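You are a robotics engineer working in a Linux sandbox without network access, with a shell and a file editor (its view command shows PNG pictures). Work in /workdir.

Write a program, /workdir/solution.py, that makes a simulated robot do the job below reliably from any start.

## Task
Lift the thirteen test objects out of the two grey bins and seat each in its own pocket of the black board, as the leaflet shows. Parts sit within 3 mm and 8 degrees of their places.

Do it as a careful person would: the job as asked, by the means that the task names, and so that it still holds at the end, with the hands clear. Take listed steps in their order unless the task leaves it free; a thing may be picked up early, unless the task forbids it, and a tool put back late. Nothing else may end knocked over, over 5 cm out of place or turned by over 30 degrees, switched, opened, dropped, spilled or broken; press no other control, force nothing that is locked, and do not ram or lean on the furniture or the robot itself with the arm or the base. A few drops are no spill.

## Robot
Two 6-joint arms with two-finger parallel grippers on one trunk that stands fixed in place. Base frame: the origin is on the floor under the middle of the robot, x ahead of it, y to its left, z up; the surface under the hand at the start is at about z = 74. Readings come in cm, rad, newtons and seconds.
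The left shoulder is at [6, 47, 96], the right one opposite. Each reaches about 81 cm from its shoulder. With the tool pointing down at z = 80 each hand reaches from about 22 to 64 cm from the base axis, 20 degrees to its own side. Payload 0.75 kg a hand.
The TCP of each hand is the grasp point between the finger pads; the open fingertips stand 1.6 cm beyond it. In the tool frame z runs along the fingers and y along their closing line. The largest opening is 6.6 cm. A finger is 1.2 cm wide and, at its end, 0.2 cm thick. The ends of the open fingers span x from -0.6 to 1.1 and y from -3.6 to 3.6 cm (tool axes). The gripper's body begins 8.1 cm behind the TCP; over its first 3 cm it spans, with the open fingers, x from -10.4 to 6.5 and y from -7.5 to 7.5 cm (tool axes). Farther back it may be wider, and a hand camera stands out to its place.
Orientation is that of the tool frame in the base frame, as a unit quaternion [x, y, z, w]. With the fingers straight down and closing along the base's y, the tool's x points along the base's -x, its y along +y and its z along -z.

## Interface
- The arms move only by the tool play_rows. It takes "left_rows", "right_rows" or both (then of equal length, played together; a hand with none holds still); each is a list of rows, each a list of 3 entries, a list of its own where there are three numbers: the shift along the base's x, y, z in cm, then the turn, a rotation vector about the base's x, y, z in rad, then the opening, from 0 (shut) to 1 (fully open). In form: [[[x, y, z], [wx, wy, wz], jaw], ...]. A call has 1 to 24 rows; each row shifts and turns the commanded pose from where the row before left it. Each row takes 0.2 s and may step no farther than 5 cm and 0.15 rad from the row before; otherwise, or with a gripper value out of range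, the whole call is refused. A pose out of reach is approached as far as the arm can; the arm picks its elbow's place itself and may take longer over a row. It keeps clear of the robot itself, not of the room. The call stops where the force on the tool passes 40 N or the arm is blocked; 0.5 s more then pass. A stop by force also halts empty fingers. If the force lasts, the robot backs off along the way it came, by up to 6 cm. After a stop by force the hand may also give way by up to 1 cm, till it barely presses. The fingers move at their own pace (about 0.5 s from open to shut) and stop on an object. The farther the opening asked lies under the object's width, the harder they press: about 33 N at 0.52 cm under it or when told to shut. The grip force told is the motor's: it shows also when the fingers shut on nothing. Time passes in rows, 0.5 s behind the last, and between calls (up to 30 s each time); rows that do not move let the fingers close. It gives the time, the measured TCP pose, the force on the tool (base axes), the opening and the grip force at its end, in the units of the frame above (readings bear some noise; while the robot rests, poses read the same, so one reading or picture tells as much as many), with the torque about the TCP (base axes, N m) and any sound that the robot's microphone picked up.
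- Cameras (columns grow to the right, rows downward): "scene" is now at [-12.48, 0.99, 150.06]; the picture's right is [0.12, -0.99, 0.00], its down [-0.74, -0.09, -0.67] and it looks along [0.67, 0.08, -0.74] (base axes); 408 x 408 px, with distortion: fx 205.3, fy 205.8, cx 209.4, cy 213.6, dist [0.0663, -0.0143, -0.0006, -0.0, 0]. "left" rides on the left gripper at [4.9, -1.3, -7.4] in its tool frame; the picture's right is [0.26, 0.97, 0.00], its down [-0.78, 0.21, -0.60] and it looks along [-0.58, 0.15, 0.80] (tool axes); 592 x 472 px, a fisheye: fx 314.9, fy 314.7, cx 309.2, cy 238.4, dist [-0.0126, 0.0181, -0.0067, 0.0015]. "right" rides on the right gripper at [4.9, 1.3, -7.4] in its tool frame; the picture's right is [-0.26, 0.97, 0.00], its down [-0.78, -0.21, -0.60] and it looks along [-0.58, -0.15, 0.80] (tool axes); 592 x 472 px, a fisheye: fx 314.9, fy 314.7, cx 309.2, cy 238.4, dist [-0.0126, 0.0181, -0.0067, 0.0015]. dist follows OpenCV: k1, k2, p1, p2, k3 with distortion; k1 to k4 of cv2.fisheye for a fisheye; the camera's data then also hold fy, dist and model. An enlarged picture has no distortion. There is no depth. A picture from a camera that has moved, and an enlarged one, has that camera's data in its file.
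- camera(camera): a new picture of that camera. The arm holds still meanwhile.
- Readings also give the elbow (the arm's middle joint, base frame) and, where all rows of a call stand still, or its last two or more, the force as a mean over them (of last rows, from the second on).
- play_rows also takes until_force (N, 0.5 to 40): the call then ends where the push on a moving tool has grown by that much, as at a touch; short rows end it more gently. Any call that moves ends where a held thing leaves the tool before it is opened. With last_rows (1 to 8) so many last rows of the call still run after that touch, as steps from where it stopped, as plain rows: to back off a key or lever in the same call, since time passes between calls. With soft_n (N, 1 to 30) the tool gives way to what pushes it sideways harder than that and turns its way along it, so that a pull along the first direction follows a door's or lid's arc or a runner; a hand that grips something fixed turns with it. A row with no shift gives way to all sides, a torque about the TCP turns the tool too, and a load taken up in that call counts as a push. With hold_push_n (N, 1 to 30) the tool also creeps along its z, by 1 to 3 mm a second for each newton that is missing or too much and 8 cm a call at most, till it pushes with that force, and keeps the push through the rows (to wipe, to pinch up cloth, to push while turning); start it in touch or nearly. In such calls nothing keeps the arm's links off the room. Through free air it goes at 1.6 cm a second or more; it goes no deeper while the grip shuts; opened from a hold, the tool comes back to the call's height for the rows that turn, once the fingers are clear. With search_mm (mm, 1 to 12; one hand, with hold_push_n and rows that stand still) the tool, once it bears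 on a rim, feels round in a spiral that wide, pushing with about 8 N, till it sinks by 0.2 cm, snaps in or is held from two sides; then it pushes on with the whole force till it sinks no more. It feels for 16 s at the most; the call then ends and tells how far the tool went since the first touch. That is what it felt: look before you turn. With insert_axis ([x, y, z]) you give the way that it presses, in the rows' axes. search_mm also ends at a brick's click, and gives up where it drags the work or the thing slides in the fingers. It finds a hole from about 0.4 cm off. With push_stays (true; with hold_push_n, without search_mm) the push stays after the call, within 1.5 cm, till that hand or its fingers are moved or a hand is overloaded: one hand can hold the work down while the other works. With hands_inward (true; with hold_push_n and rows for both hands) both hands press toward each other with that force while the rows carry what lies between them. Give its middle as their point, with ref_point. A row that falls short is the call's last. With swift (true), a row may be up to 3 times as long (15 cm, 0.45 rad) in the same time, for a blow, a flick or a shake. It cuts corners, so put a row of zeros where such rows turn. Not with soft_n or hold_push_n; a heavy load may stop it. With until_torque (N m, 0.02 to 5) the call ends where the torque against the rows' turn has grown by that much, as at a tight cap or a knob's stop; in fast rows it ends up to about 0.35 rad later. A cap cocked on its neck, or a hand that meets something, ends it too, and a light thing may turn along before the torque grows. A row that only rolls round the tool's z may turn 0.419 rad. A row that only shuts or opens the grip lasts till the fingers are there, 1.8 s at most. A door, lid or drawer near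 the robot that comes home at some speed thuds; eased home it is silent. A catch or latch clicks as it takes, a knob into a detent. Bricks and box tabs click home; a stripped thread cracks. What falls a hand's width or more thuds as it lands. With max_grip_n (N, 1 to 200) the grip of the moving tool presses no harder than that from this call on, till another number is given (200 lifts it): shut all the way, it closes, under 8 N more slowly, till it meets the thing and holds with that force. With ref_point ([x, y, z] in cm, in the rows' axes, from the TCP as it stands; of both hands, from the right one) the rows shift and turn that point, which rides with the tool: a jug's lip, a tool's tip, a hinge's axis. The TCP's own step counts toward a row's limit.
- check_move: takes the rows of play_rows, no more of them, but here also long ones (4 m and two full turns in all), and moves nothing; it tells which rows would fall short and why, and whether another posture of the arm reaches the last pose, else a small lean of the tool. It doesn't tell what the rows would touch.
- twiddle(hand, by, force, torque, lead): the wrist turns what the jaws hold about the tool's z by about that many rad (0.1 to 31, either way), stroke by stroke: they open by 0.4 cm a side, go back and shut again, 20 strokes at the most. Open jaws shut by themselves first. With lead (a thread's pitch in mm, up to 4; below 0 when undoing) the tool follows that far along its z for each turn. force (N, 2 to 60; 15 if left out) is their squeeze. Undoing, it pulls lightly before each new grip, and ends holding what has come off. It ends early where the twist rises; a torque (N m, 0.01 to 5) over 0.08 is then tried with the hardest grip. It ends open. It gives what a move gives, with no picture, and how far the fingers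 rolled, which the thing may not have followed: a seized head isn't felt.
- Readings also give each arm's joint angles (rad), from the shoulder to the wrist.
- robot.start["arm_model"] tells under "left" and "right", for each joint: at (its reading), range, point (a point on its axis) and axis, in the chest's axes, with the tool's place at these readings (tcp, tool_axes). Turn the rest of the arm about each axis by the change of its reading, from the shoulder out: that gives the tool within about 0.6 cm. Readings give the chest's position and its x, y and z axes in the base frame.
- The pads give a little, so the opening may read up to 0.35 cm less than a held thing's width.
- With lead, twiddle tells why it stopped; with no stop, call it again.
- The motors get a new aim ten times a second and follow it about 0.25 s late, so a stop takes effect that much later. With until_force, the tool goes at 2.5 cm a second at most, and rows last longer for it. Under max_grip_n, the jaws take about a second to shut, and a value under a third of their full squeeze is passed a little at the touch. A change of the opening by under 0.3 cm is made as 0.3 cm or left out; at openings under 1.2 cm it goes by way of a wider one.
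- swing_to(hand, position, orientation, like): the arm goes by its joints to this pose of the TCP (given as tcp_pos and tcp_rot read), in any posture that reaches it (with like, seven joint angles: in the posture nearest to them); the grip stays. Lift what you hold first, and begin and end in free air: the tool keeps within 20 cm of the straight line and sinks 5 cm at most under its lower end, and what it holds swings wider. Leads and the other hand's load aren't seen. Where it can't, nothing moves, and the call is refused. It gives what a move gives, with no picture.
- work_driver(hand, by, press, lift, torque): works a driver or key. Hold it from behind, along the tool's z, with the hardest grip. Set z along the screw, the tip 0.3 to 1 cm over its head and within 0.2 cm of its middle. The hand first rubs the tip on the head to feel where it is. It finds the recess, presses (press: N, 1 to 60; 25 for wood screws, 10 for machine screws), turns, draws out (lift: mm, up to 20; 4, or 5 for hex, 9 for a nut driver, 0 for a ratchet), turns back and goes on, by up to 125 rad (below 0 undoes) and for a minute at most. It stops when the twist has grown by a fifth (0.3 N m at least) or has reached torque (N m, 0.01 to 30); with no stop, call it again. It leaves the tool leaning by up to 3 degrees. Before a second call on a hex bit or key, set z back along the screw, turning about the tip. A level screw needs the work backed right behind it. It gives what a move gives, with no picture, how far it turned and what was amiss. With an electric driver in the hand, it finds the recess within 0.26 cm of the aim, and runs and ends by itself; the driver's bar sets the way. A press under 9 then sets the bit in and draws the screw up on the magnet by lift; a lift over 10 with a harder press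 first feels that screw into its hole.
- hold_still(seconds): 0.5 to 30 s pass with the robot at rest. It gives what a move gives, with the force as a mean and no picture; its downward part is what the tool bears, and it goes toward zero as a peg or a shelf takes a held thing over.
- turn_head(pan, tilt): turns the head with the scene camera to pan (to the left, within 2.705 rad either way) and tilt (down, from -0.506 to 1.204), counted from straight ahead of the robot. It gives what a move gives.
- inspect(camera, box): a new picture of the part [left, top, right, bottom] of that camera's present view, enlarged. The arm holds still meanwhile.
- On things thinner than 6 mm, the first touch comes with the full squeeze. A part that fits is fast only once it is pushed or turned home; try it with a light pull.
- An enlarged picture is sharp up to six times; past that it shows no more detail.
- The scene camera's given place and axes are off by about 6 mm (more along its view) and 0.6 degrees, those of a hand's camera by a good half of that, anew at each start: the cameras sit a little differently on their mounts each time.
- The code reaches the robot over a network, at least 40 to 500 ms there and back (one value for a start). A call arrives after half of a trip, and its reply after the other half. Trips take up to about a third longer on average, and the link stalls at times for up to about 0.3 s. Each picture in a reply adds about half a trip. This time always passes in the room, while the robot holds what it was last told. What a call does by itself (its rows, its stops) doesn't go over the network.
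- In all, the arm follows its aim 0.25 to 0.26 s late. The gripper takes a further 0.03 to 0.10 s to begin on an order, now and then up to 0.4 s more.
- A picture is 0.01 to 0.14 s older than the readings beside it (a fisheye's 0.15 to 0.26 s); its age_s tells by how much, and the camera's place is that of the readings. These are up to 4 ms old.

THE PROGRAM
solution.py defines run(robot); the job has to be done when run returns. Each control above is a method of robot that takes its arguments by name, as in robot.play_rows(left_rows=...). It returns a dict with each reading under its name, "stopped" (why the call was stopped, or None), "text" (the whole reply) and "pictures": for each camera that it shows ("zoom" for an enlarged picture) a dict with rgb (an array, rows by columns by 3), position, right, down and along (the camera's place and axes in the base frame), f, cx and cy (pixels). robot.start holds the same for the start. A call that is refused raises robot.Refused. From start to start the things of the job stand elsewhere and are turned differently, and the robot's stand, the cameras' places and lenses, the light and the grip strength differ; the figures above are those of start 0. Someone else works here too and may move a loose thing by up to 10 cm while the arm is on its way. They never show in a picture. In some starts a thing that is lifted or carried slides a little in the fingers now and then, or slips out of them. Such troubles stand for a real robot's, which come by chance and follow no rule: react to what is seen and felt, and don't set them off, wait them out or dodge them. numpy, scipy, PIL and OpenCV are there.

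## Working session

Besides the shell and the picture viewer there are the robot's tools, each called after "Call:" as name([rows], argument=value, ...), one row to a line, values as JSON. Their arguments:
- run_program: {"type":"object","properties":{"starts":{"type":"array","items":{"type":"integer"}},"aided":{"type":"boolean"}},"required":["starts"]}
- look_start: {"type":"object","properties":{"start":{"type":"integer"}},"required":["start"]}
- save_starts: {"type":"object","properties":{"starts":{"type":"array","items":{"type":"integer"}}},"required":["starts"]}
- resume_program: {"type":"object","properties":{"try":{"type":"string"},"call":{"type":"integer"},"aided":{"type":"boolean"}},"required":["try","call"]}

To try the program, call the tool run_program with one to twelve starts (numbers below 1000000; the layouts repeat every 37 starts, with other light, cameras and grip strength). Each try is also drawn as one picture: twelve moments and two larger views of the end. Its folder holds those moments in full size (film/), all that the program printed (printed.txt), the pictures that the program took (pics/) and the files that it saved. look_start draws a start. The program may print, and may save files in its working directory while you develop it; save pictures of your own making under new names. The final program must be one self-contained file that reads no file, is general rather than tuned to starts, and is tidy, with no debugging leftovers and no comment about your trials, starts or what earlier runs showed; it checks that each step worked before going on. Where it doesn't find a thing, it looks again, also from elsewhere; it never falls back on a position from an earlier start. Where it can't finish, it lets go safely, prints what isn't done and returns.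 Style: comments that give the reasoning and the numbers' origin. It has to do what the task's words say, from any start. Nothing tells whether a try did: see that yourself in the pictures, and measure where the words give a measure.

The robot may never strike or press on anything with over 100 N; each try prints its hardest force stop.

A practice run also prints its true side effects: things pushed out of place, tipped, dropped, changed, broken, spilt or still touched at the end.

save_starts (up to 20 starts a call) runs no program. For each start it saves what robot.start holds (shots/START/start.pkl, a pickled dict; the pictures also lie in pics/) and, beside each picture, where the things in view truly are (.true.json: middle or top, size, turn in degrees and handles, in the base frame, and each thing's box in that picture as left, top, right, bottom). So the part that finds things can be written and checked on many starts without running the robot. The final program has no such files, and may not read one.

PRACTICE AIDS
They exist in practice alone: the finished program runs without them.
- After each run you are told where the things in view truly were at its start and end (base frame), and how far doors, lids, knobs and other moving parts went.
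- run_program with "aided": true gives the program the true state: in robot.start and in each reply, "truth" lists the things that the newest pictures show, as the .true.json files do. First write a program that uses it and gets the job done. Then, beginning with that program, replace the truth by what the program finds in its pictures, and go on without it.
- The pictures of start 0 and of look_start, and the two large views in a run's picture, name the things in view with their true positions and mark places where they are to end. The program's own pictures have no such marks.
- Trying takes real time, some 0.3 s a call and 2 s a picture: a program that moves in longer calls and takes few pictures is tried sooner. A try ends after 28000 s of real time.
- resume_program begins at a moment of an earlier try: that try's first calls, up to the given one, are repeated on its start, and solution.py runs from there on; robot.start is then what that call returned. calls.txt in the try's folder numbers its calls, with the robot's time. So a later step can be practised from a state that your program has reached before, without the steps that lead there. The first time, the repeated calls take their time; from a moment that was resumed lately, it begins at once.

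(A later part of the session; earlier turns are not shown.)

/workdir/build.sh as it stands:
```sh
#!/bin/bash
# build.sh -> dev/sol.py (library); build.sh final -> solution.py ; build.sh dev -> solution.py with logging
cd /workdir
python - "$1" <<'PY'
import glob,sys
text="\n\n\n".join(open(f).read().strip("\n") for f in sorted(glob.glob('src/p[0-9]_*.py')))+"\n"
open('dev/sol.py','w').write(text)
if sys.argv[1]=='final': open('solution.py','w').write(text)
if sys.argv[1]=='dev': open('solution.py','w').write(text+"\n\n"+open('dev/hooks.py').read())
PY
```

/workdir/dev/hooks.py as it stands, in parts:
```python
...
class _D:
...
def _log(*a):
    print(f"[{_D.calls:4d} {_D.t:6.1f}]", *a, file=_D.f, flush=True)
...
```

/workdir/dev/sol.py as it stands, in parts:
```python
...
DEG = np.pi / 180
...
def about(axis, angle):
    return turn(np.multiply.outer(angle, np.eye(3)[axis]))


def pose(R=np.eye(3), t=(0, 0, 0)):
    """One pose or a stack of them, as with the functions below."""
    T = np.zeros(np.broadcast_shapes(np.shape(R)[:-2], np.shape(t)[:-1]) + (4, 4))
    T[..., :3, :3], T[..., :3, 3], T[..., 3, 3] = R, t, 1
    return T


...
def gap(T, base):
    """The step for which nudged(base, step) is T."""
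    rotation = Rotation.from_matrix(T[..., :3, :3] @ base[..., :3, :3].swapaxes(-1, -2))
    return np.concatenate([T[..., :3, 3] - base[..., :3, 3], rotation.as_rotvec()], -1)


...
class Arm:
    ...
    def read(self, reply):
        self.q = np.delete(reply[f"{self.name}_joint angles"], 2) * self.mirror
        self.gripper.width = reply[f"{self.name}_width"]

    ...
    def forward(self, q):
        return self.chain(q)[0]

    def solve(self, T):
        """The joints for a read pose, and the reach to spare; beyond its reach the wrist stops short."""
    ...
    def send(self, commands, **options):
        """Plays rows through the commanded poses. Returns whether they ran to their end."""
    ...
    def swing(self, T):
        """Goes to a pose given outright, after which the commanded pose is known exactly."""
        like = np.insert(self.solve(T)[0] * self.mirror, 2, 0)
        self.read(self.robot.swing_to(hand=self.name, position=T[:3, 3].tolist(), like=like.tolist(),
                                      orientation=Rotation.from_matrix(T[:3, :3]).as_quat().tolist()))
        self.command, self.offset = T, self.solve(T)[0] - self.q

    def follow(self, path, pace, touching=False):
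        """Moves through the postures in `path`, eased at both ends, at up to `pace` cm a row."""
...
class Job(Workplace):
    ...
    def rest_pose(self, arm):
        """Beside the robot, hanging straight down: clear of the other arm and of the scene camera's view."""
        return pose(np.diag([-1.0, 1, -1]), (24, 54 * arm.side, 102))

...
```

```bash
cd /workdir/runs/009_start0; grep -v "^ \|search" log.txt | cut -c1-230; tail -1 log.txt
```

```text
[   9    6.3] calibrate right [-0.2  -0.04 -0.14  0.05 -0.01 -0.01] offset [ -5. -13.   2.  -2.  -4.  -2.]
[  10   20.7]   move r by [16.93 34.26 -8.03] err [ 0.04 -0.02 -0.55 -0.56  0.54  0.15] dq [ 0 15 -4 -2  2 -2] F [-9.9, -7.6, -2.3] w 6.6
[  11   20.7]   look 3 r jump [-0.84 -0.78  0.16 -1.81  0.16  1.04]  | boa90 bin62 cub99 bar76 cro74 tri83 spo91 rub63 | 0.7s
[  12   25.0]   move r by [ 5.76  8.81 -6.48] err [-0.21 -0.13 -0.72 -0.6   0.7  -0.06] dq [ 1 11  3  0  2  2] F [2.5, 2.2, 3.5] w 6.6
[  13   25.0]   look 4 r jump [-0.2   0.19  0.05  0.08  0.52  0.58]  | boa89 bin52 bar94 cro77 tri92 spo32 rub73 | 0.2s
[  14   25.0] calibrate left [-0.01  0.04 -0.11  0.08 -0.02 -0.05] offset [  3. -10.  -0.  -2.   7.  -1.]
[  16   33.5]   move r by [-21.82 -42.52  15.9 ] err [-0.14  0.09  0.24 -0.42 -1.03  0.16] dq [  2 -21   6  -1  -4  -1] F [7.1, -3.0, 2.8] w 6.6
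[  17   37.6]   move l by [ 16.84 -25.7   -7.99] err [-0.07  0.04 -0.46  0.15  0.85 -0.01] dq [ 3 12  0 -5  3  5] F [-9.6, 5.5, -0.9] w 6.6
[  18   37.6]   look 5 l jump [-0.95 -0.77  0.14  0.55 -1.73 -0.25]  | boa86 bin60 bal77 hex75 hal88 t-s75 sma46 ste74 | 0.7s
[  19   41.9]   move l by [ 6.02 -7.29 -6.7 ] err [-0.28 -0.12 -0.42  0.29  0.79 -0.33] dq [-4  8 -1 -6  7  6] F [1.6, -1.1, 4.2] w 6.6
[  20   41.9]   look 6 l jump [-0.27 -0.04  0.08  0.48  0.14 -0.49]  | boa73 bin78 hal91 t-s73 ste72 | 0.3s
[  20   41.9] PICK oval block cost 8.7 w 2.8 left at [52.46 43.09 77.73] lean 10 q [-0.08  0.61  1.69  0.05  0.7  -0.32] spare 15.6
[  21   49.4]   move l by [ 5.9  22.8  -4.87] err [ 0.13  0.13 -0.41  0.01  0.23  0.05] dq [ 3 13 -7 -1 -2  3] F [-11.9, 0.9, 2.0] w 4.3
[  22   49.4]   look 7 l jump [-0.31 -0.02  0.   -0.29  0.25 -0.48]  | bin43 bal97 ova92 hex93 sma89 ste50 | 0.3s
[  23   51.9]   move l by [ 0.91 -0.03 -1.35] err [-0.01  0.07 -0.16  0.31  0.2  -0.22] dq [-1  5 -2  7  2 -1] F [-11.1, -0.2, 2.7] w 4.3
[  24   51.9]   look 8 l jump [-0.02 -0.05  0.01  0.01  0.02 -0.21]  | bin46 bal91 ova94 hex97 sma88 ste62 | 0.4s
[  25   54.5]   move l by [-0.   -0.04 -1.08] err [-0.17 -0.02 -0.03  0.01  0.1  -0.13] dq [-1 -3  6  0 -2  2] F [0.9, -0.8, 4.7] w 4.3
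[  26   54.5]   look 9 l jump [-0.06 -0.02 -0.05  0.01  0.11  0.03]  | bin48 bal88 ova91 hex95 sma85 ste70 | 0.2s
[  27   56.6]   move l by [ 0.24  0.03 -0.93] err [-0.06 -0.03 -0.08  0.08  0.25  0.41] dq [ -2   2  -2   4   4 -11] F [-11.6, 1.0, 3.7] w 4.3
[  28   57.9]   jaw l 0.00 -> 2.64 grip 32.6
[  29   59.4]   move l by [ 0.   -0.01  1.56] err [ 0.09  0.05  0.03 -0.22 -0.19 -0.22] dq [ 3  0 -1 -7 -3 11] F [0.6, -0.3, -9.1] w 2.64
[  30   59.4]   look 10 l jump [ 0.    0.06  0.03  0.13 -0.    0.09] cargo sup 0.85 d [-0.22  0.03  0.07  0.51 -0.76 -0.11] est-true [-1.08 -0.76 -0.06] tilt 1 | bal95 hex96 sma93 ste57 | 0.5s
[  30   59.4]  dest stop cost 8.7 left at [35.04 13.9  77.32] lean 10 q [-0.8   0.55  1.83 -0.07  0.62  0.28] spare 18.7
[  31   65.1]   move l by [-17.78 -29.39  -0.35] err [ 0.02  0.09  0.21 -0.13 -0.27  0.15] dq [ 1 -8  6  3 -3 -4] F [7.7, -7.9, -6.5] w 2.64
[  32   65.1]   look 11 l jump [ 0.01 -0.01 -0.13  0.25 -0.3   0.21] cargo sup 0.88 d [-0.01  0.01  0.03 -0.57  0.15  0.27] est-true [-0.92 -0.72 -0.06] tilt 1 | boa73 bin19 cro44 tri61 rub51 | 0.2s
[  32   65.1]  dest stop cost 8.7 left at [35.04 13.92 77.35] lean 10 q [-0.79  0.54  1.83 -0.1   0.62  0.31] spare 18.7
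[  33   67.4]   move l by [-0.03 -0.07 -0.54] err [ 0.13 -0.   -0.    0.   -0.15  0.03] dq [ 1  1 -2  3 -1 -1] F [-7.1, 5.8, 3.2] w 2.64
[  34   67.4]   look 12 l jump [ 0.   -0.06  0.01  0.24 -0.18  0.18] cargo sup 0.91 d [ 0.01  0.   -0.01 -0.2   0.11  0.07] est-true [-0.94 -0.75 -0.08] tilt 0 | boa72 bin31 cro48 tri64 rub37 | 0.2s
[  35   69.7]   move l by [-0.13  0.05 -0.97] err [-0.1  -0.05 -0.03  0.14 -0.01 -0.24] dq [-3  1  0  3  1 -1] F [0.1, -0.7, 4.6] w 2.64
[  36   71.8]   jaw l 3.74 -> 3.74 grip 0.1
[  37   73.8]   move l by [-0.    0.    3.03] err [ 0.35 -0.02  0.29 -0.39 -0.32  0.35] dq [ 6 -4 -5 -1  0  1] F [3.3, -2.6, -7.8] w 3.74
[  37   73.8] PICK oval block cost 4.7 w 4.6 right at [34.81 13.75 77.29] lean 35 q [ 1.16  1.08  0.88 -0.28  0.59  0.5 ] spare 2.3
[  38   79.7]   move l by [-11.24  40.12  21.47] err [-0.35 -0.03  0.27  0.57 -0.62 -0.09] dq [  0 -23   6   5   2   1] F [7.8, 2.5, 1.1] w 3.74
[  40   89.3]   move r by [  9.66  66.13 -21.71] err [ 0.1   0.03 -0.61 -0.47  0.42 -0.14] dq [ -2  18 -18  10  10  -8] F [-5.1, -12.3, 4.1] w 6.0
[  41   89.3]   look 13 r jump [-0.18  0.11  0.09  0.19 -0.04 -0.18]  | boa83 bin33 bal97 hex85 hal78 t-s68 ste61 ova97 | 0.2s
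[  42   91.9]   move r by [ 1.34  1.67 -0.49] err [-0.19 -0.16 -0.57 -0.72  0.5   0.03] dq [ 1  8 -2  7  8 -5] F [-8.3, -20.0, 3.7] w 6.0
[  43   91.9]   look 14 r jump [-0.03 -0.01  0.03 -0.03  0.07 -0.06]  | boa84 bin32 bal98 hex79 hal37 t-s70 ste64 ova96 | 0.2s
[  44   94.0]   move r by [ 0.22  0.17 -0.76] err [-0.04 -0.32 -0.47 -0.53  0.48  0.06] dq [-3  0 11 10 -1 -9] F [0.0, 1.2, 3.0] w 6.0
[  45   94.0]   look 15 r jump [-0.03 -0.01 -0.03  0.13 -0.05  0.05]  | boa84 bin32 bal99 hex77 t-s71 ste49 ova97 | 0.3s
[  46   96.2]   move r by [ 0.09  0.3  -0.5 ] err [ 0.01  0.08 -0.11 -0.13 -0.23 -0.32] dq [  3   7 -11 -13   7  14] F [-4.6, -13.9, 4.9] w 6.0
[  47   98.0]   jaw r 0.00 -> 4.44 grip 33.0
[  48   99.5]   move r by [-0.01  0.    1.53] err [-0.19 -0.05 -0.84 -0.63  0.02  0.29] dq [ 3 16 -5 -4  0 -1] F [9.5, 22.8, -8.7] w 4.44
[  49   99.5]   look 16 r jump [ 0.02 -0.02 -0.02 -0.07  0.01 -0.03] cargo sup 0.94 d [-0.1  -0.04 -0.03 -0.65 -0.25 -0.35] est-true [-0.97 -0.56 -0.06] tilt 1 | boa83 bin34 bal99 hex79 t-s60 ste46 | 0.3s
[  49   99.5]  dest seat cost 1.7 right at [60.85 -6.13 78.14] lean 35 q [ 0.69  1.14  0.73 -0.3   0.7   0.54] spare 1.1
[  50  101.7]   move r by [-0.01  0.    0.76] err [-0.04 -0.16 -0.45 -0.28  0.17 -0.19] dq [ 0  4  5 -3 -3  6] F [9.8, 23.6, -9.2] w 4.54
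[  51  105.8]   move r by [ 26.28 -20.17   2.32] err [ 0.22  0.08  0.36  0.23 -0.11  0.04] dq [ -2   4 -19   8  10  -9] F [-2.4, -2.1, 2.0] w 4.44
[  52  105.8]   look 17 r jump [ 0.02 -0.11 -0.03  0.14 -0.23  0.06] cargo sup 0.92 d [ 0.01 -0.01  0.01 -0.69 -0.34 -0.38] est-true [-0.8  -0.66 -0.08] tilt 0 | boa89 bin53 tri95 | 0.2s
[  52  105.8]  dest seat cost 2.1 right at [60.85 -6.1  78.15] lean 35 q [ 0.7   1.16  0.69 -0.31  0.74  0.55] spare 0.8
[  53  108.0]   move r by [-0.23  0.07 -0.33] err [ 0.    0.16  0.42  0.3  -0.33  0.06] dq [ 2 -7  2 -1 -3  2] F [-18.5, -17.1, 3.1] w 4.44
[  54  108.0]   look 18 r jump [-0.01 -0.1  -0.13 -0.24  0.05  0.  ] cargo sup 0.93 d [ 0.   -0.01  0.   -0.31 -0.09 -0.23] est-true [-0.84 -0.66 -0.11] tilt 1 | boa90 bin55 tri92 | 0.2s
[  55  110.5]   move r by [ 0.01 -0.05 -1.09] err [ 0.13 -0.05  0.12  0.09 -0.35 -0.27] dq [ 0 -1  1 -8 -4  9] F [-17.7, -16.1, 4.1] w 4.44
[  56  110.5]   look 19 r jump [ 0.    0.02  0.08  0.16  0.04 -0.05] cargo sup 0.84 d [ 0.01  0.   -0.   -0.11  0.15 -0.02] est-true [-0.81 -0.64 -0.1 ] tilt 1 | boa86 tri92 | 0.2s
[  56  110.5]   miss 0.15 up 1.78 [ 0.14 -0.02  1.77  0.28 -0.14 -0.23]
[  57  112.8]   move r by [-0.13  0.03 -0.55] err [-0.27 -0.05 -0.33 -0.28  0.18  0.12] dq [ 2 -6 21 -6 -9  5] F [4.5, 3.8, 3.0] w 4.44
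[  58  112.8]   look 20 r jump [ 0.03 -0.01  0.05  0.02  0.01  0.02] cargo sup 0.94 d [-0.01 -0.01  0.01 -0.04 -0.03 -0.11] est-true [-0.78 -0.69 -0.14] tilt 2 | boa88 tri93 | 0.2s
[  58  112.8]   miss 0.26 up 0.95 [-0.23 -0.07  0.93 -0.29  0.15  0.26]
[  59  114.9]   move r by [0.23 0.06 0.24] err [-0.05  0.03  0.13 -0.07  0.25  0.27] dq [ -1  -1  -4   9   7 -12] F [-20.0, -17.4, 2.5] w 4.44
[  60  114.9]   look 21 r jump [-0.03  0.01 -0.08 -0.07  0.02  0.06] cargo sup 0.81 d [ 0.01  0.   -0.01  0.01  0.01  0.  ] est-true [-0.85 -0.69 -0.15] tilt 2 | boa88 tri93 | 0.2s
[  60  114.9]   miss 0.12 up 1.23 [-0.1   0.03  1.22 -0.15  0.29  0.32]
[  61  117.0]   move r by [ 0.09 -0.04 -0.05] err [-0.09 -0.12 -0.31 -0.32  0.18 -0.02] dq [ 0  1  6 -4 -1  2] F [5.2, 4.5, 3.1] w 4.44
[  62  117.0]   look 22 r jump [-0.01 -0.02 -0.04  0.01  0.06 -0.02] cargo sup 0.92 d [-0.01  0.    0.01 -0.2  -0.08 -0.19] est-true [-0.83 -0.67 -0.06] tilt 2 | boa87 tri89 | 0.2s
[  62  117.0]   miss 0.18 up 0.82 [-0.09 -0.15  0.81 -0.23  0.18  0.22]
[  63  119.1]   move r by [0.08 0.14 0.36] err [-0.04 -0.18 -0.22 -0.08  0.26 -0.35] dq [-1  0  6 -2  0  6] F [-7.9, -6.6, 1.8] w 4.42
[  64  119.1]   look 23 r jump [-0.05  0.06 -0.    0.12  0.04  0.01] cargo sup 0.78 d [ 0.02 -0.   -0.03 -0.07  0.08  0.05] est-true [-0.87 -0.65 -0.11] tilt 2 | boa85 tri93 | 0.3s
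[  64  119.1]   miss 0.20 up 0.97 [-0.12 -0.13  0.96  0.1   0.39 -0.34]
[  65  121.5]   move r by [ 0.12  0.13 -0.96] err [-0.02  0.12  0.29  0.07 -0.25  0.07] dq [ 2 -5  2 -3 -1  3] F [-18.3, -15.8, 4.6] w 4.42
[  66  121.5]   look 24 r jump [ 0.06 -0.05  0.05 -0.11 -0.02 -0.1 ] cargo sup 0.70 d [-0.24 -0.02  0.36  0.03 -1.33 -0.21] est-true [-0.51 -0.56 -0.29] tilt 1 | boa81 | 0.2s
[  66  121.5]   miss 0.51 up 0.22 [ 0.44  0.17  0.18  0.24 -1.58  0.16]
[  67  123.4]   jaw r 5.52 -> 5.54 grip 0.1
[  68  125.1]   move r by [-0.01  0.    2.48] err [ 0.05  0.09 -0.11  0.02 -0.07  0.27] dq [ 0  6 -8  3 -1 -6] F [1.1, -0.1, -7.0] w 5.54
[  69  125.1]   look 25 r jump [-0.02 -0.01 -0.02 -0.01 -0.03  0.  ]  | boa88 bin59 tri92 ova97 | 0.2s
[  69  125.1] SEATED oval block ([62.0, -5.4, 76.1], 91.0, 0, [74.6, 77.6])
[  69  125.1] PICK triangle block cost 8.2 w 3.9 right at [ 63.04 -21.69  77.73] lean 20 q [ 0.46  1.02  0.89 -0.18  0.9   0.56] spare 3.0
[  70  129.6]   move r by [  0.54 -15.88   0.51] err [-0.1   0.12 -0.01 -0.07 -0.05 -0.07] dq [ 3 -1  3 -4 -1  7] F [20.7, 11.4, -6.6] w 5.54
[  71  129.6]   look 26 r jump [-0.02 -0.1   0.04  0.01  0.28 -0.13]  | bin60 cub83 bar92 cro91 tri0 | 0.2s
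[  71  129.6] PICK triangle block cost 8.2 w 3.9 right at [ 59.36 -25.27  77.7 ] lean 5 q [ 0.42  1.07  0.75 -0.07  1.29  1.53] spare 1.8
[  72  136.5]   move r by [-2.29 -3.25  0.17] err [ 0.15 -0.03  0.38  0.29 -0.55  0.04] dq [ -2 -10   7   1  -8  -2] F [-15.6, -6.2, 1.2] w 5.54
[  73  136.5]   look 28 r jump [ 0.    0.05  0.07 -0.13 -0.4   0.32]  | bin49 cub99 bar98 cro84 spo60 rub89 tri95 | 0.3s
[  74  139.1]   move r by [-0.06 -0.25 -2.07] err [ 0.03 -0.02  0.04  0.32 -0.24 -0.21] dq [ -2  -7  12   3 -11   2] F [-0.2, 0.5, 4.1] w 5.54
[  75  139.1]   look 29 r jump [-0.04  0.01 -0.03  0.01  0.11  0.04]  | bin57 cub97 bar99 cro83 spo67 rub91 tri98 | 0.2s
[  76  141.4]   move r by [ 0.01 -0.   -1.38] err [ 0.22 -0.04  0.23 -0.01 -0.42  0.33] dq [-1  0 -7 -3  0 -6] F [-18.6, -8.2, 2.7] w 5.54
[  77  141.4]   look 30 r jump [-0.01  0.02 -0.02 -0.04  0.04  0.08]  | bin57 bar95 cro82 spo60 rub88 tri99 | 0.2s
[  78  143.7]   move r by [-0.2   0.01 -1.21] err [-0.26  0.   -0.38  0.2   0.58  0.22] dq [-1  1 11  8 -4 -6] F [-16.0, -7.8, 3.1] w 5.54
[  79  145.5]   jaw r 0.00 -> 3.76 grip 32.8
[  80  147.0]   move r by [-0.01 -0.    1.54] err [ 0.12 -0.   -0.2  -0.09 -0.16  0.03] dq [ 0  7 -7 -3 -2  0] F [5.3, 2.8, -8.0] w 3.76
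[  81  147.0]   look 31 r jump [ 0.02  0.01  0.09  0.01 -0.08  0.11] cargo sup 0.97 d [ 0.02 -0.02 -0.01  0.16 -0.33  0.47] est-true [-1.54  0.29 -0.08] tilt 0 | bin62 bar98 cro87 spo62 rub91 | 0.3s
[  81  147.0]  dest stop cost 7.9 right at [ 34.73 -13.38  76.96] lean 4 q [ 0.87  0.6   1.73 -0.03  0.73  0.38] spare 16.3
[  82  152.8]   move r by [-24.5   11.9    2.53] err [ 0.02 -0.    0.26  0.28 -0.29 -0.16] dq [ 0 -8  5 -1 -3  4] F [0.8, 1.9, 5.2] w 3.76
[  83  152.8]   look 32 r jump [-0.07  0.04  0.01 -0.16  0.16  0.12] cargo sup 0.99 d [ 0.    0.01 -0.01  0.46 -0.44 -0.23] est-true [-1.96 -1.31  0.05] tilt 0 | boa75 cub98 spo58 ova94 | 0.3s
[  83  152.8]  dest stop cost 7.9 right at [ 34.76 -13.39  76.95] lean 4 q [ 0.86  0.61  1.72 -0.01  0.73  0.36] spare 16.2
[  84  156.3]   move r by [ 0.11 -0.06 -3.64] err [ 0.01  0.03  0.21 -0.05 -0.12  0.22] dq [ 1 -4 -1 -3  5 -1] F [0.0, 0.5, 4.5] w 3.76
[  85  156.3]   look 33 r jump [-0.01  0.04 -0.09 -0.04 -0.1  -0.06] cargo sup 0.98 d [-0.   -0.    0.01 -0.17  0.07  0.03] est-true [-1.98 -1.3   0.01] tilt 0 | boa87 spo55 ova87 | 0.2s
[  86  158.6]   move r by [-0.01 -0.06 -1.06] err [-0.05 -0.06  0.13 -0.02  0.39 -0.28] dq [-2 -3 -1  7  8 -2] F [-0.1, 2.5, 3.9] w 3.76
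[  87  160.1]   jaw r 4.86 -> 4.88 grip 0.0
[  88  162.0]   move r by [-0.03  0.01  3.32] err [ 0.21  0.09  0.12 -0.18 -0.13 -0.16] dq [  0   3 -11  -5   9   6] F [0.4, 1.5, -7.9] w 4.88
[  88  162.0] PICK triangle block cost 3.9 w 3.9 left at [ 34.27 -14.32  77.22] lean 45 q [-1.25  1.09  0.94  0.83  0.68 -1.3 ] spare 2.5
[  89  167.8]   move r by [-11.09 -40.6   21.19] err [-0.34  0.13  0.3  -0.25 -0.94  0.36] dq [ -1 -26   7   2   2  -8] F [6.8, -1.7, 1.1] w 4.88
[  91  177.6]   move l by [  8.22 -66.62 -21.93] err [-0.16  0.08 -0.73  0.27  0.59 -0.1 ] dq [ 0 10  1 -8 -7  1] F [-3.5, 11.8, 3.1] w 5.44
[  92  177.6]   look 34 l jump [-0.51 -0.26 -0.16 -0.32  0.67 -0.35]  | boa63 bin36 bar70 cro19 spo67 rub76 tri89 | 0.3s
[  93  180.4]   move l by [ 3.13 -1.26  0.04] err [-0.09  0.15 -0.55  0.32  0.33  0.08] dq [ 0  6  3 -2 -2 -3] F [-7.1, 19.1, 4.4] w 5.44
[  94  180.4]   look 35 l jump [-0.01  0.03 -0.06  0.05 -0.16 -0.41]  | boa74 bin34 bar76 cro45 spo62 rub78 tri95 | 0.3s
[  95  182.7]   move l by [ 0.09 -0.12 -0.88] err [-0.13  0.11 -0.09  0.27  0.39  0.1 ] dq [ -1  -2   3 -10   4   6] F [-3.9, 12.4, 6.2] w 5.44
[  96  182.7]   look 36 l jump [ 0.03 -0.    0.13 -0.2  -0.12 -0.1 ]  | boa70 bin23 bar40 cro48 tri91 | 0.3s
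[  97  185.1]   move l by [ 0.09 -0.09 -1.05] err [ 0.04  0.05 -0.23 -0.01  0.11  0.22] dq [ 1  5 -2  0  0 -4] F [-6.5, 17.5, 5.4] w 5.44
[  98  186.9]   jaw l 0.00 -> 3.76 grip 32.4
[  99  188.3]   move l by [-0.01  0.01  1.54] err [-0.12  0.2  -0.57  0.74  0.35 -0.1 ] dq [ 0  6  2 -8  3  9] F [7.7, -21.5, -10.2] w 3.76
[ 100  188.3]   look 37 l jump [ 0.01  0.02 -0.07  0.04  0.13  0.13] cargo sup 0.93 d [-0.17  0.02 -0.04  0.19 -0.2   0.04] est-true [-1.96 -1.25  0.02] tilt 1 | boa64 bin27 bar69 cro51 | 0.3s
[ 100  188.3]  dest seat cost 3.9 left at [60.24  0.56 77.85] lean 45 q [-0.72  1.18  0.73  0.3   0.51 -0.44] spare 0.7
[ 101  190.6]   move l by [-0.   0.   0.5] err [-0.03  0.09 -0.43  0.11  0.02  0.01] dq [ 0  5  4  7 -5 -9] F [6.9, -22.2, -10.6] w 3.76
[ 102  194.8]   move l by [25.74 14.37  2.01] err [ 0.07 -0.02  0.06  0.02 -0.13 -0.16] dq [ 1  2 -5 -2  1  6] F [-6.8, 5.7, 3.0] w 3.74
[ 103  194.8]   look 38 l jump [ 0.17  0.    0.15 -0.04 -0.22  0.04] cargo sup 0.89 d [ 0.33 -0.01 -0.2   0.36 -0.88  0.81] est-true [-1.87 -1.22 -0.09] tilt 1 | boa94 cro53 ova94 | 0.2s
[ 103  194.8]  dest seat cost 5.8 left at [60.59  0.38 77.95] lean 44 q [-0.72  1.21  0.66  0.27  0.56 -0.43] spare 0.2
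[ 104  196.9]   move l by [ 0.09 -0.18 -0.11] err [-0.17  0.03  0.05  0.13  0.   -0.11] dq [ -2 -10  19   5  -7  -3] F [-18.8, 18.0, 3.7] w 3.74
[ 105  196.9]   look 39 l jump [-0.07 -0.08 -0.08 -0.04  0.18 -0.02] cargo sup 0.86 d [-0.    0.02  0.01 -0.19  0.17 -0.28] est-true [-1.82 -1.23 -0.04] tilt 0 | boa87 cro62 ova93 | 0.2s
[ 106  199.2]   move l by [ 0.23  0.04 -0.77] err [ 0.02  0.02 -0.02  0.4   0.12  0.16] dq [ -1   6 -14   4  15  -2] F [-17.7, 15.7, 5.0] w 3.74
[ 107  199.2]   look 40 l jump [-0.02 -0.02 -0.   -0.   -0.09 -0.11] cargo sup 0.83 d [-0.   -0.01  0.01  0.35 -0.73  0.15] est-true [-1.89 -1.19 -0.03] tilt 0 | boa94 cro80 ova96 | 0.3s
[ 107  199.2]   miss 0.03 up 1.57 [-0.   -0.    1.54 -0.08 -0.54 -0.28]
[ 108  201.8]   move l by [ 0.01 -0.01 -1.54] err [ 0.24 -0.06  0.14 -0.67 -0.5  -0.04] dq [  3   2  -2  -2 -15   1] F [-23.9, 20.7, 6.9] w 3.74
[ 109  201.8]   look 41 l jump [ 0.01  0.04 -0.06 -0.02  0.05  0.01] cargo sup 0.63 d [ 0.03 -0.02 -0.01  0.43  0.21 -0.45] est-true [-1.87 -1.23  0.01] tilt 1 | boa89 | 0.7s
[ 109  201.8]   miss 0.23 up 0.12 [ 0.22 -0.04  0.07 -1.14  0.05 -0.01]
[ 110  205.4]   jaw l 4.84 -> 4.84 grip 0.1
[ 111  207.3]   move l by [-0.01 -0.    3.19] err [-0.14  0.06 -0.77  0.26  0.59  0.09] dq [ 0 12 -4 -3  2 -1] F [19.6, -17.9, -8.5] w 4.84
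[ 112  207.3]   look 42 l jump [ 0.04 -0.03  0.12  0.06 -0.18  0.02]  | boa94 cro61 ova95 tri90 | 0.4s
[ 112  207.3] SEATED triangle block ([62.8, 1.5, 76.2], -90.0, 0, [74.6, 77.8])
[ 112  207.3] PICK small skittle cost 1.7 w 2.7 left at [44.51 44.89 77.82] lean 30 q [ 0.2   0.62  1.78 -0.59  1.06  2.31] spare 17.0
[ 113  209.8]   move l by [-0.    0.    0.65] err [-0.07  0.08 -0.26  0.15  0.04 -0.03] dq [ 0 -1 11  4 -7 -3] F [23.2, -22.1, -7.5] w 4.24
[ 115  216.6]   move l by [-15.85  45.58   2.8 ] err [ 0.28  0.24  0.26  0.62 -0.69 -0.06] dq [ 1 -6 -6  8 -4 -2] F [2.5, 0.8, 4.9] w 4.24
[ 116  216.6]   look 43 l jump [-0.15  0.05 -0.01  0.1   0.56  0.26]  | boa62 bin49 bin27 bal61 hex78 hal69 t-s82 sma69 cub57 cro45 spo60 ova58 | 0.2s
[ 117  219.2]   move l by [-0.44 -2.09 -0.1 ] err [ 0.28  0.05  0.37  0.58 -0.38  0.01] dq [ -4  -7  -9   9   1 -12] F [13.6, 4.2, -5.8] w 4.24
[ 118  219.2]   look 44 l jump [0.01 0.03 0.   0.07 0.05 0.05]  | boa60 bin49 bin28 bal77 hex91 hal66 t-s78 sma64 cub59 cro39 spo53 | 0.3s
[ 119  222.3]   move l by [-0.21 -0.11 -4.91] err [-0.14  0.05  0.18  0.05  0.05 -0.21] dq [ 1 -6  4  4  4  0] F [-1.0, -0.3, 4.7] w 4.24
[ 120  222.3]   look 45 l jump [-0.01  0.02 -0.03  0.01 -0.21  0.04]  | boa36 bin52 bin15 bal47 hal75 t-s83 sma72 cub52 cro36 spo62 | 0.3s
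[ 121  224.6]   move l by [ 0.17 -0.07 -1.17] err [ 0.24  0.09  0.15 -0.09 -0.26  0.05] dq [ 2  0 -8 -1  4  0] F [-9.0, -1.8, 5.4] w 4.24
[ 122  225.9]   jaw l 0.00 -> 2.55 grip 33.0
[ 123  227.4]   move l by [-0.02 -0.    1.53] err [ 0.19  0.09  0.12  0.3  -0.58  0.06] dq [ 0 -4  0  1 -7  1] F [4.3, 0.1, -8.5] w 2.55
[ 124  227.4] TROUBLE the left camera can't tell where it is
[ 124  227.4]   look 46 l jump [ 0.   -0.    0.   -0.   -0.   -0.01] cargo sup 0.80 d [-0.05  0.04  0.08  0.03  2.01 -0.01] est-true [-0.98 -0.56 -0.03] tilt 1 | boa44 bin33 t-s74 cub23 spo49 | 1.0s
[ 124  227.4] Traceback (most recent call last):
<run_path>.Trouble: the left camera can't tell where it is

[ 124  227.4] END real 192s in calls 162s
[ 124  227.4] END real 192s in calls 162s
```

```bash
cd /workdir
cat > dev/tweak.py <<'EOF'
def _do(self):
    arm=self.arms[1]; rng=np.random.default_rng(0); out=[]
    arm.swing(self.rest_pose(arm))
    for z,lean in((77,55),(77,62),(80,45),(90,0)):
        for r in (72,74,75,76,77):
            R=about(2,.7)@about(1,-lean*DEG)@np.diag([-1.,1,-1]); T=pose(R,(6+(r-1-20*(1-np.sin(lean*DEG))*(lean<10))*np.cos(.7),-47+(r-1-20*(1-np.sin(lean*DEG))*(lean<10))*np.sin(.7),z)); g=gap(T,arm.command)
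            rep=self.robot.check_move(right_rows=[[g[:3].tolist(),g[3:].tolist(),1]]); _log(z,lean,r,'spare %.2f'%arm.solve(T)[1],rep['text'][:150].replace('\n',' '))
    for q0 in ([.7,1.05,.72,-.3,.7,.5],[.5,.6,1.5,.1,.9,.3],[.9,.85,1.1,.7,.7,-1.]):
        q0=np.array(q0); arm.follow(np.linspace(arm.q,q0,20),3); q=q0.copy(); d=np.ones(6)
        for i in range(45):
            d=np.where(rng.random(6)<.3,-d,d); d=np.where(np.abs(q-q0)>.05,-np.sign(q-q0),d)
            q=q+d*rng.choice([0,.002,.004,.008,.016,.03],6)
            arm.send([arm.forward(q)]*2); a=arm.q; t=_D.t
            if i%3==0: arm.read(self.robot.hold_still(seconds=2))
            out.append((q,a,arm.q,_D.t-t))
    pickle.dump(out,open('fr.pkl','wb'))
Job.do = _do
EOF
./build.sh dev
```

```text
(no output)
```

Call:
run_program(starts=[0])

```text
start 0: the program ran to its end; ended at 332 s after 205 calls; force stops 0; side effects: none; picture: runs/010_start0/film.png
truly, at the start (base frame, cm): cross block middle [62.7, -32.3, 76.0], turned 93.0 degrees; small skittle middle [45.6, 45.3, 77.6], turned 164.0 degrees; triangle block middle [64.1, -21.2, 76.0], turned 180.0 degrees; oval block middle [53.4, 43.7, 75.9], turned -172.0 degrees; test cube middle [56.1, -35.3, 76.0], turned 142.0 degrees; wooden spool middle [48.5, -28.6, 76.6], turned 90.0 degrees; t-shaped block middle [62.2, 35.2, 76.0], turned -95.0 degrees; wooden ball middle [49.0, 37.3, 76.5], turned -70.0 degrees; test bar middle [57.0, -19.5, 75.9], turned 9.0 degrees; steel cylinder middle [55.8, 29.9, 76.8], turned -102.0 degrees; half-round block middle [49.0, 28.0, 76.0], turned 168.0 degrees; hexagon block middle [62.2, 45.6, 76.1], turned 20.0 degrees; rubber slab middle [52.6, -23.7, 75.8], turned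 -7.0 degrees
truly, at the end (base frame, cm): cross block middle [62.7, -32.3, 76.0], turned 93.0 degrees; small skittle middle [45.6, 45.3, 77.6], turned 164.0 degrees; oval block middle [53.4, 43.7, 75.9], turned -172.0 degrees; wooden spool middle [48.5, -28.6, 76.6], turned 90.0 degrees; t-shaped block middle [62.2, 35.2, 76.0], turned -95.0 degrees; wooden ball middle [49.0, 37.3, 76.5], turned -70.0 degrees; test bar middle [57.0, -19.5, 75.9], turned 9.0 degrees; steel cylinder middle [55.8, 29.9, 76.8], turned -102.0 degrees; half-round block middle [49.0, 28.0, 76.0], turned 168.0 degrees; hexagon block middle [62.2, 45.6, 76.1], turned 20.0 degrees; rubber slab middle [52.6, -23.7, 75.8], turned -7.0 degrees; leaflet middle [79.1, 0.9, 87.3], turned -90.0 degrees
```

```bash
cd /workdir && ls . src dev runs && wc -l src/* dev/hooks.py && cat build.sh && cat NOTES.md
```

```text
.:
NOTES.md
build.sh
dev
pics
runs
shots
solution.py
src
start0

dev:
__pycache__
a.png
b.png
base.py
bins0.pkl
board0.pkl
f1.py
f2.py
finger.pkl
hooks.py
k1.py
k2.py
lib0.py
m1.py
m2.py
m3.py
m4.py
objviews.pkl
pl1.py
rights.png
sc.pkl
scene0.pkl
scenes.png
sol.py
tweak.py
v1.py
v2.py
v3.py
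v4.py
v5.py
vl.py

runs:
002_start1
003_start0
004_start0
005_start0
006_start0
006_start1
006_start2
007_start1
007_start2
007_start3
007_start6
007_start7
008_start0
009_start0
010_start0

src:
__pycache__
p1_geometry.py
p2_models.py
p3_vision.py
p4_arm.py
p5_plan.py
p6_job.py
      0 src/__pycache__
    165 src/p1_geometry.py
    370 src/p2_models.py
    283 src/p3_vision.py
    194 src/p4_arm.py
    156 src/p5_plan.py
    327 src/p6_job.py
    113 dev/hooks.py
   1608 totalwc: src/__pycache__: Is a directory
```

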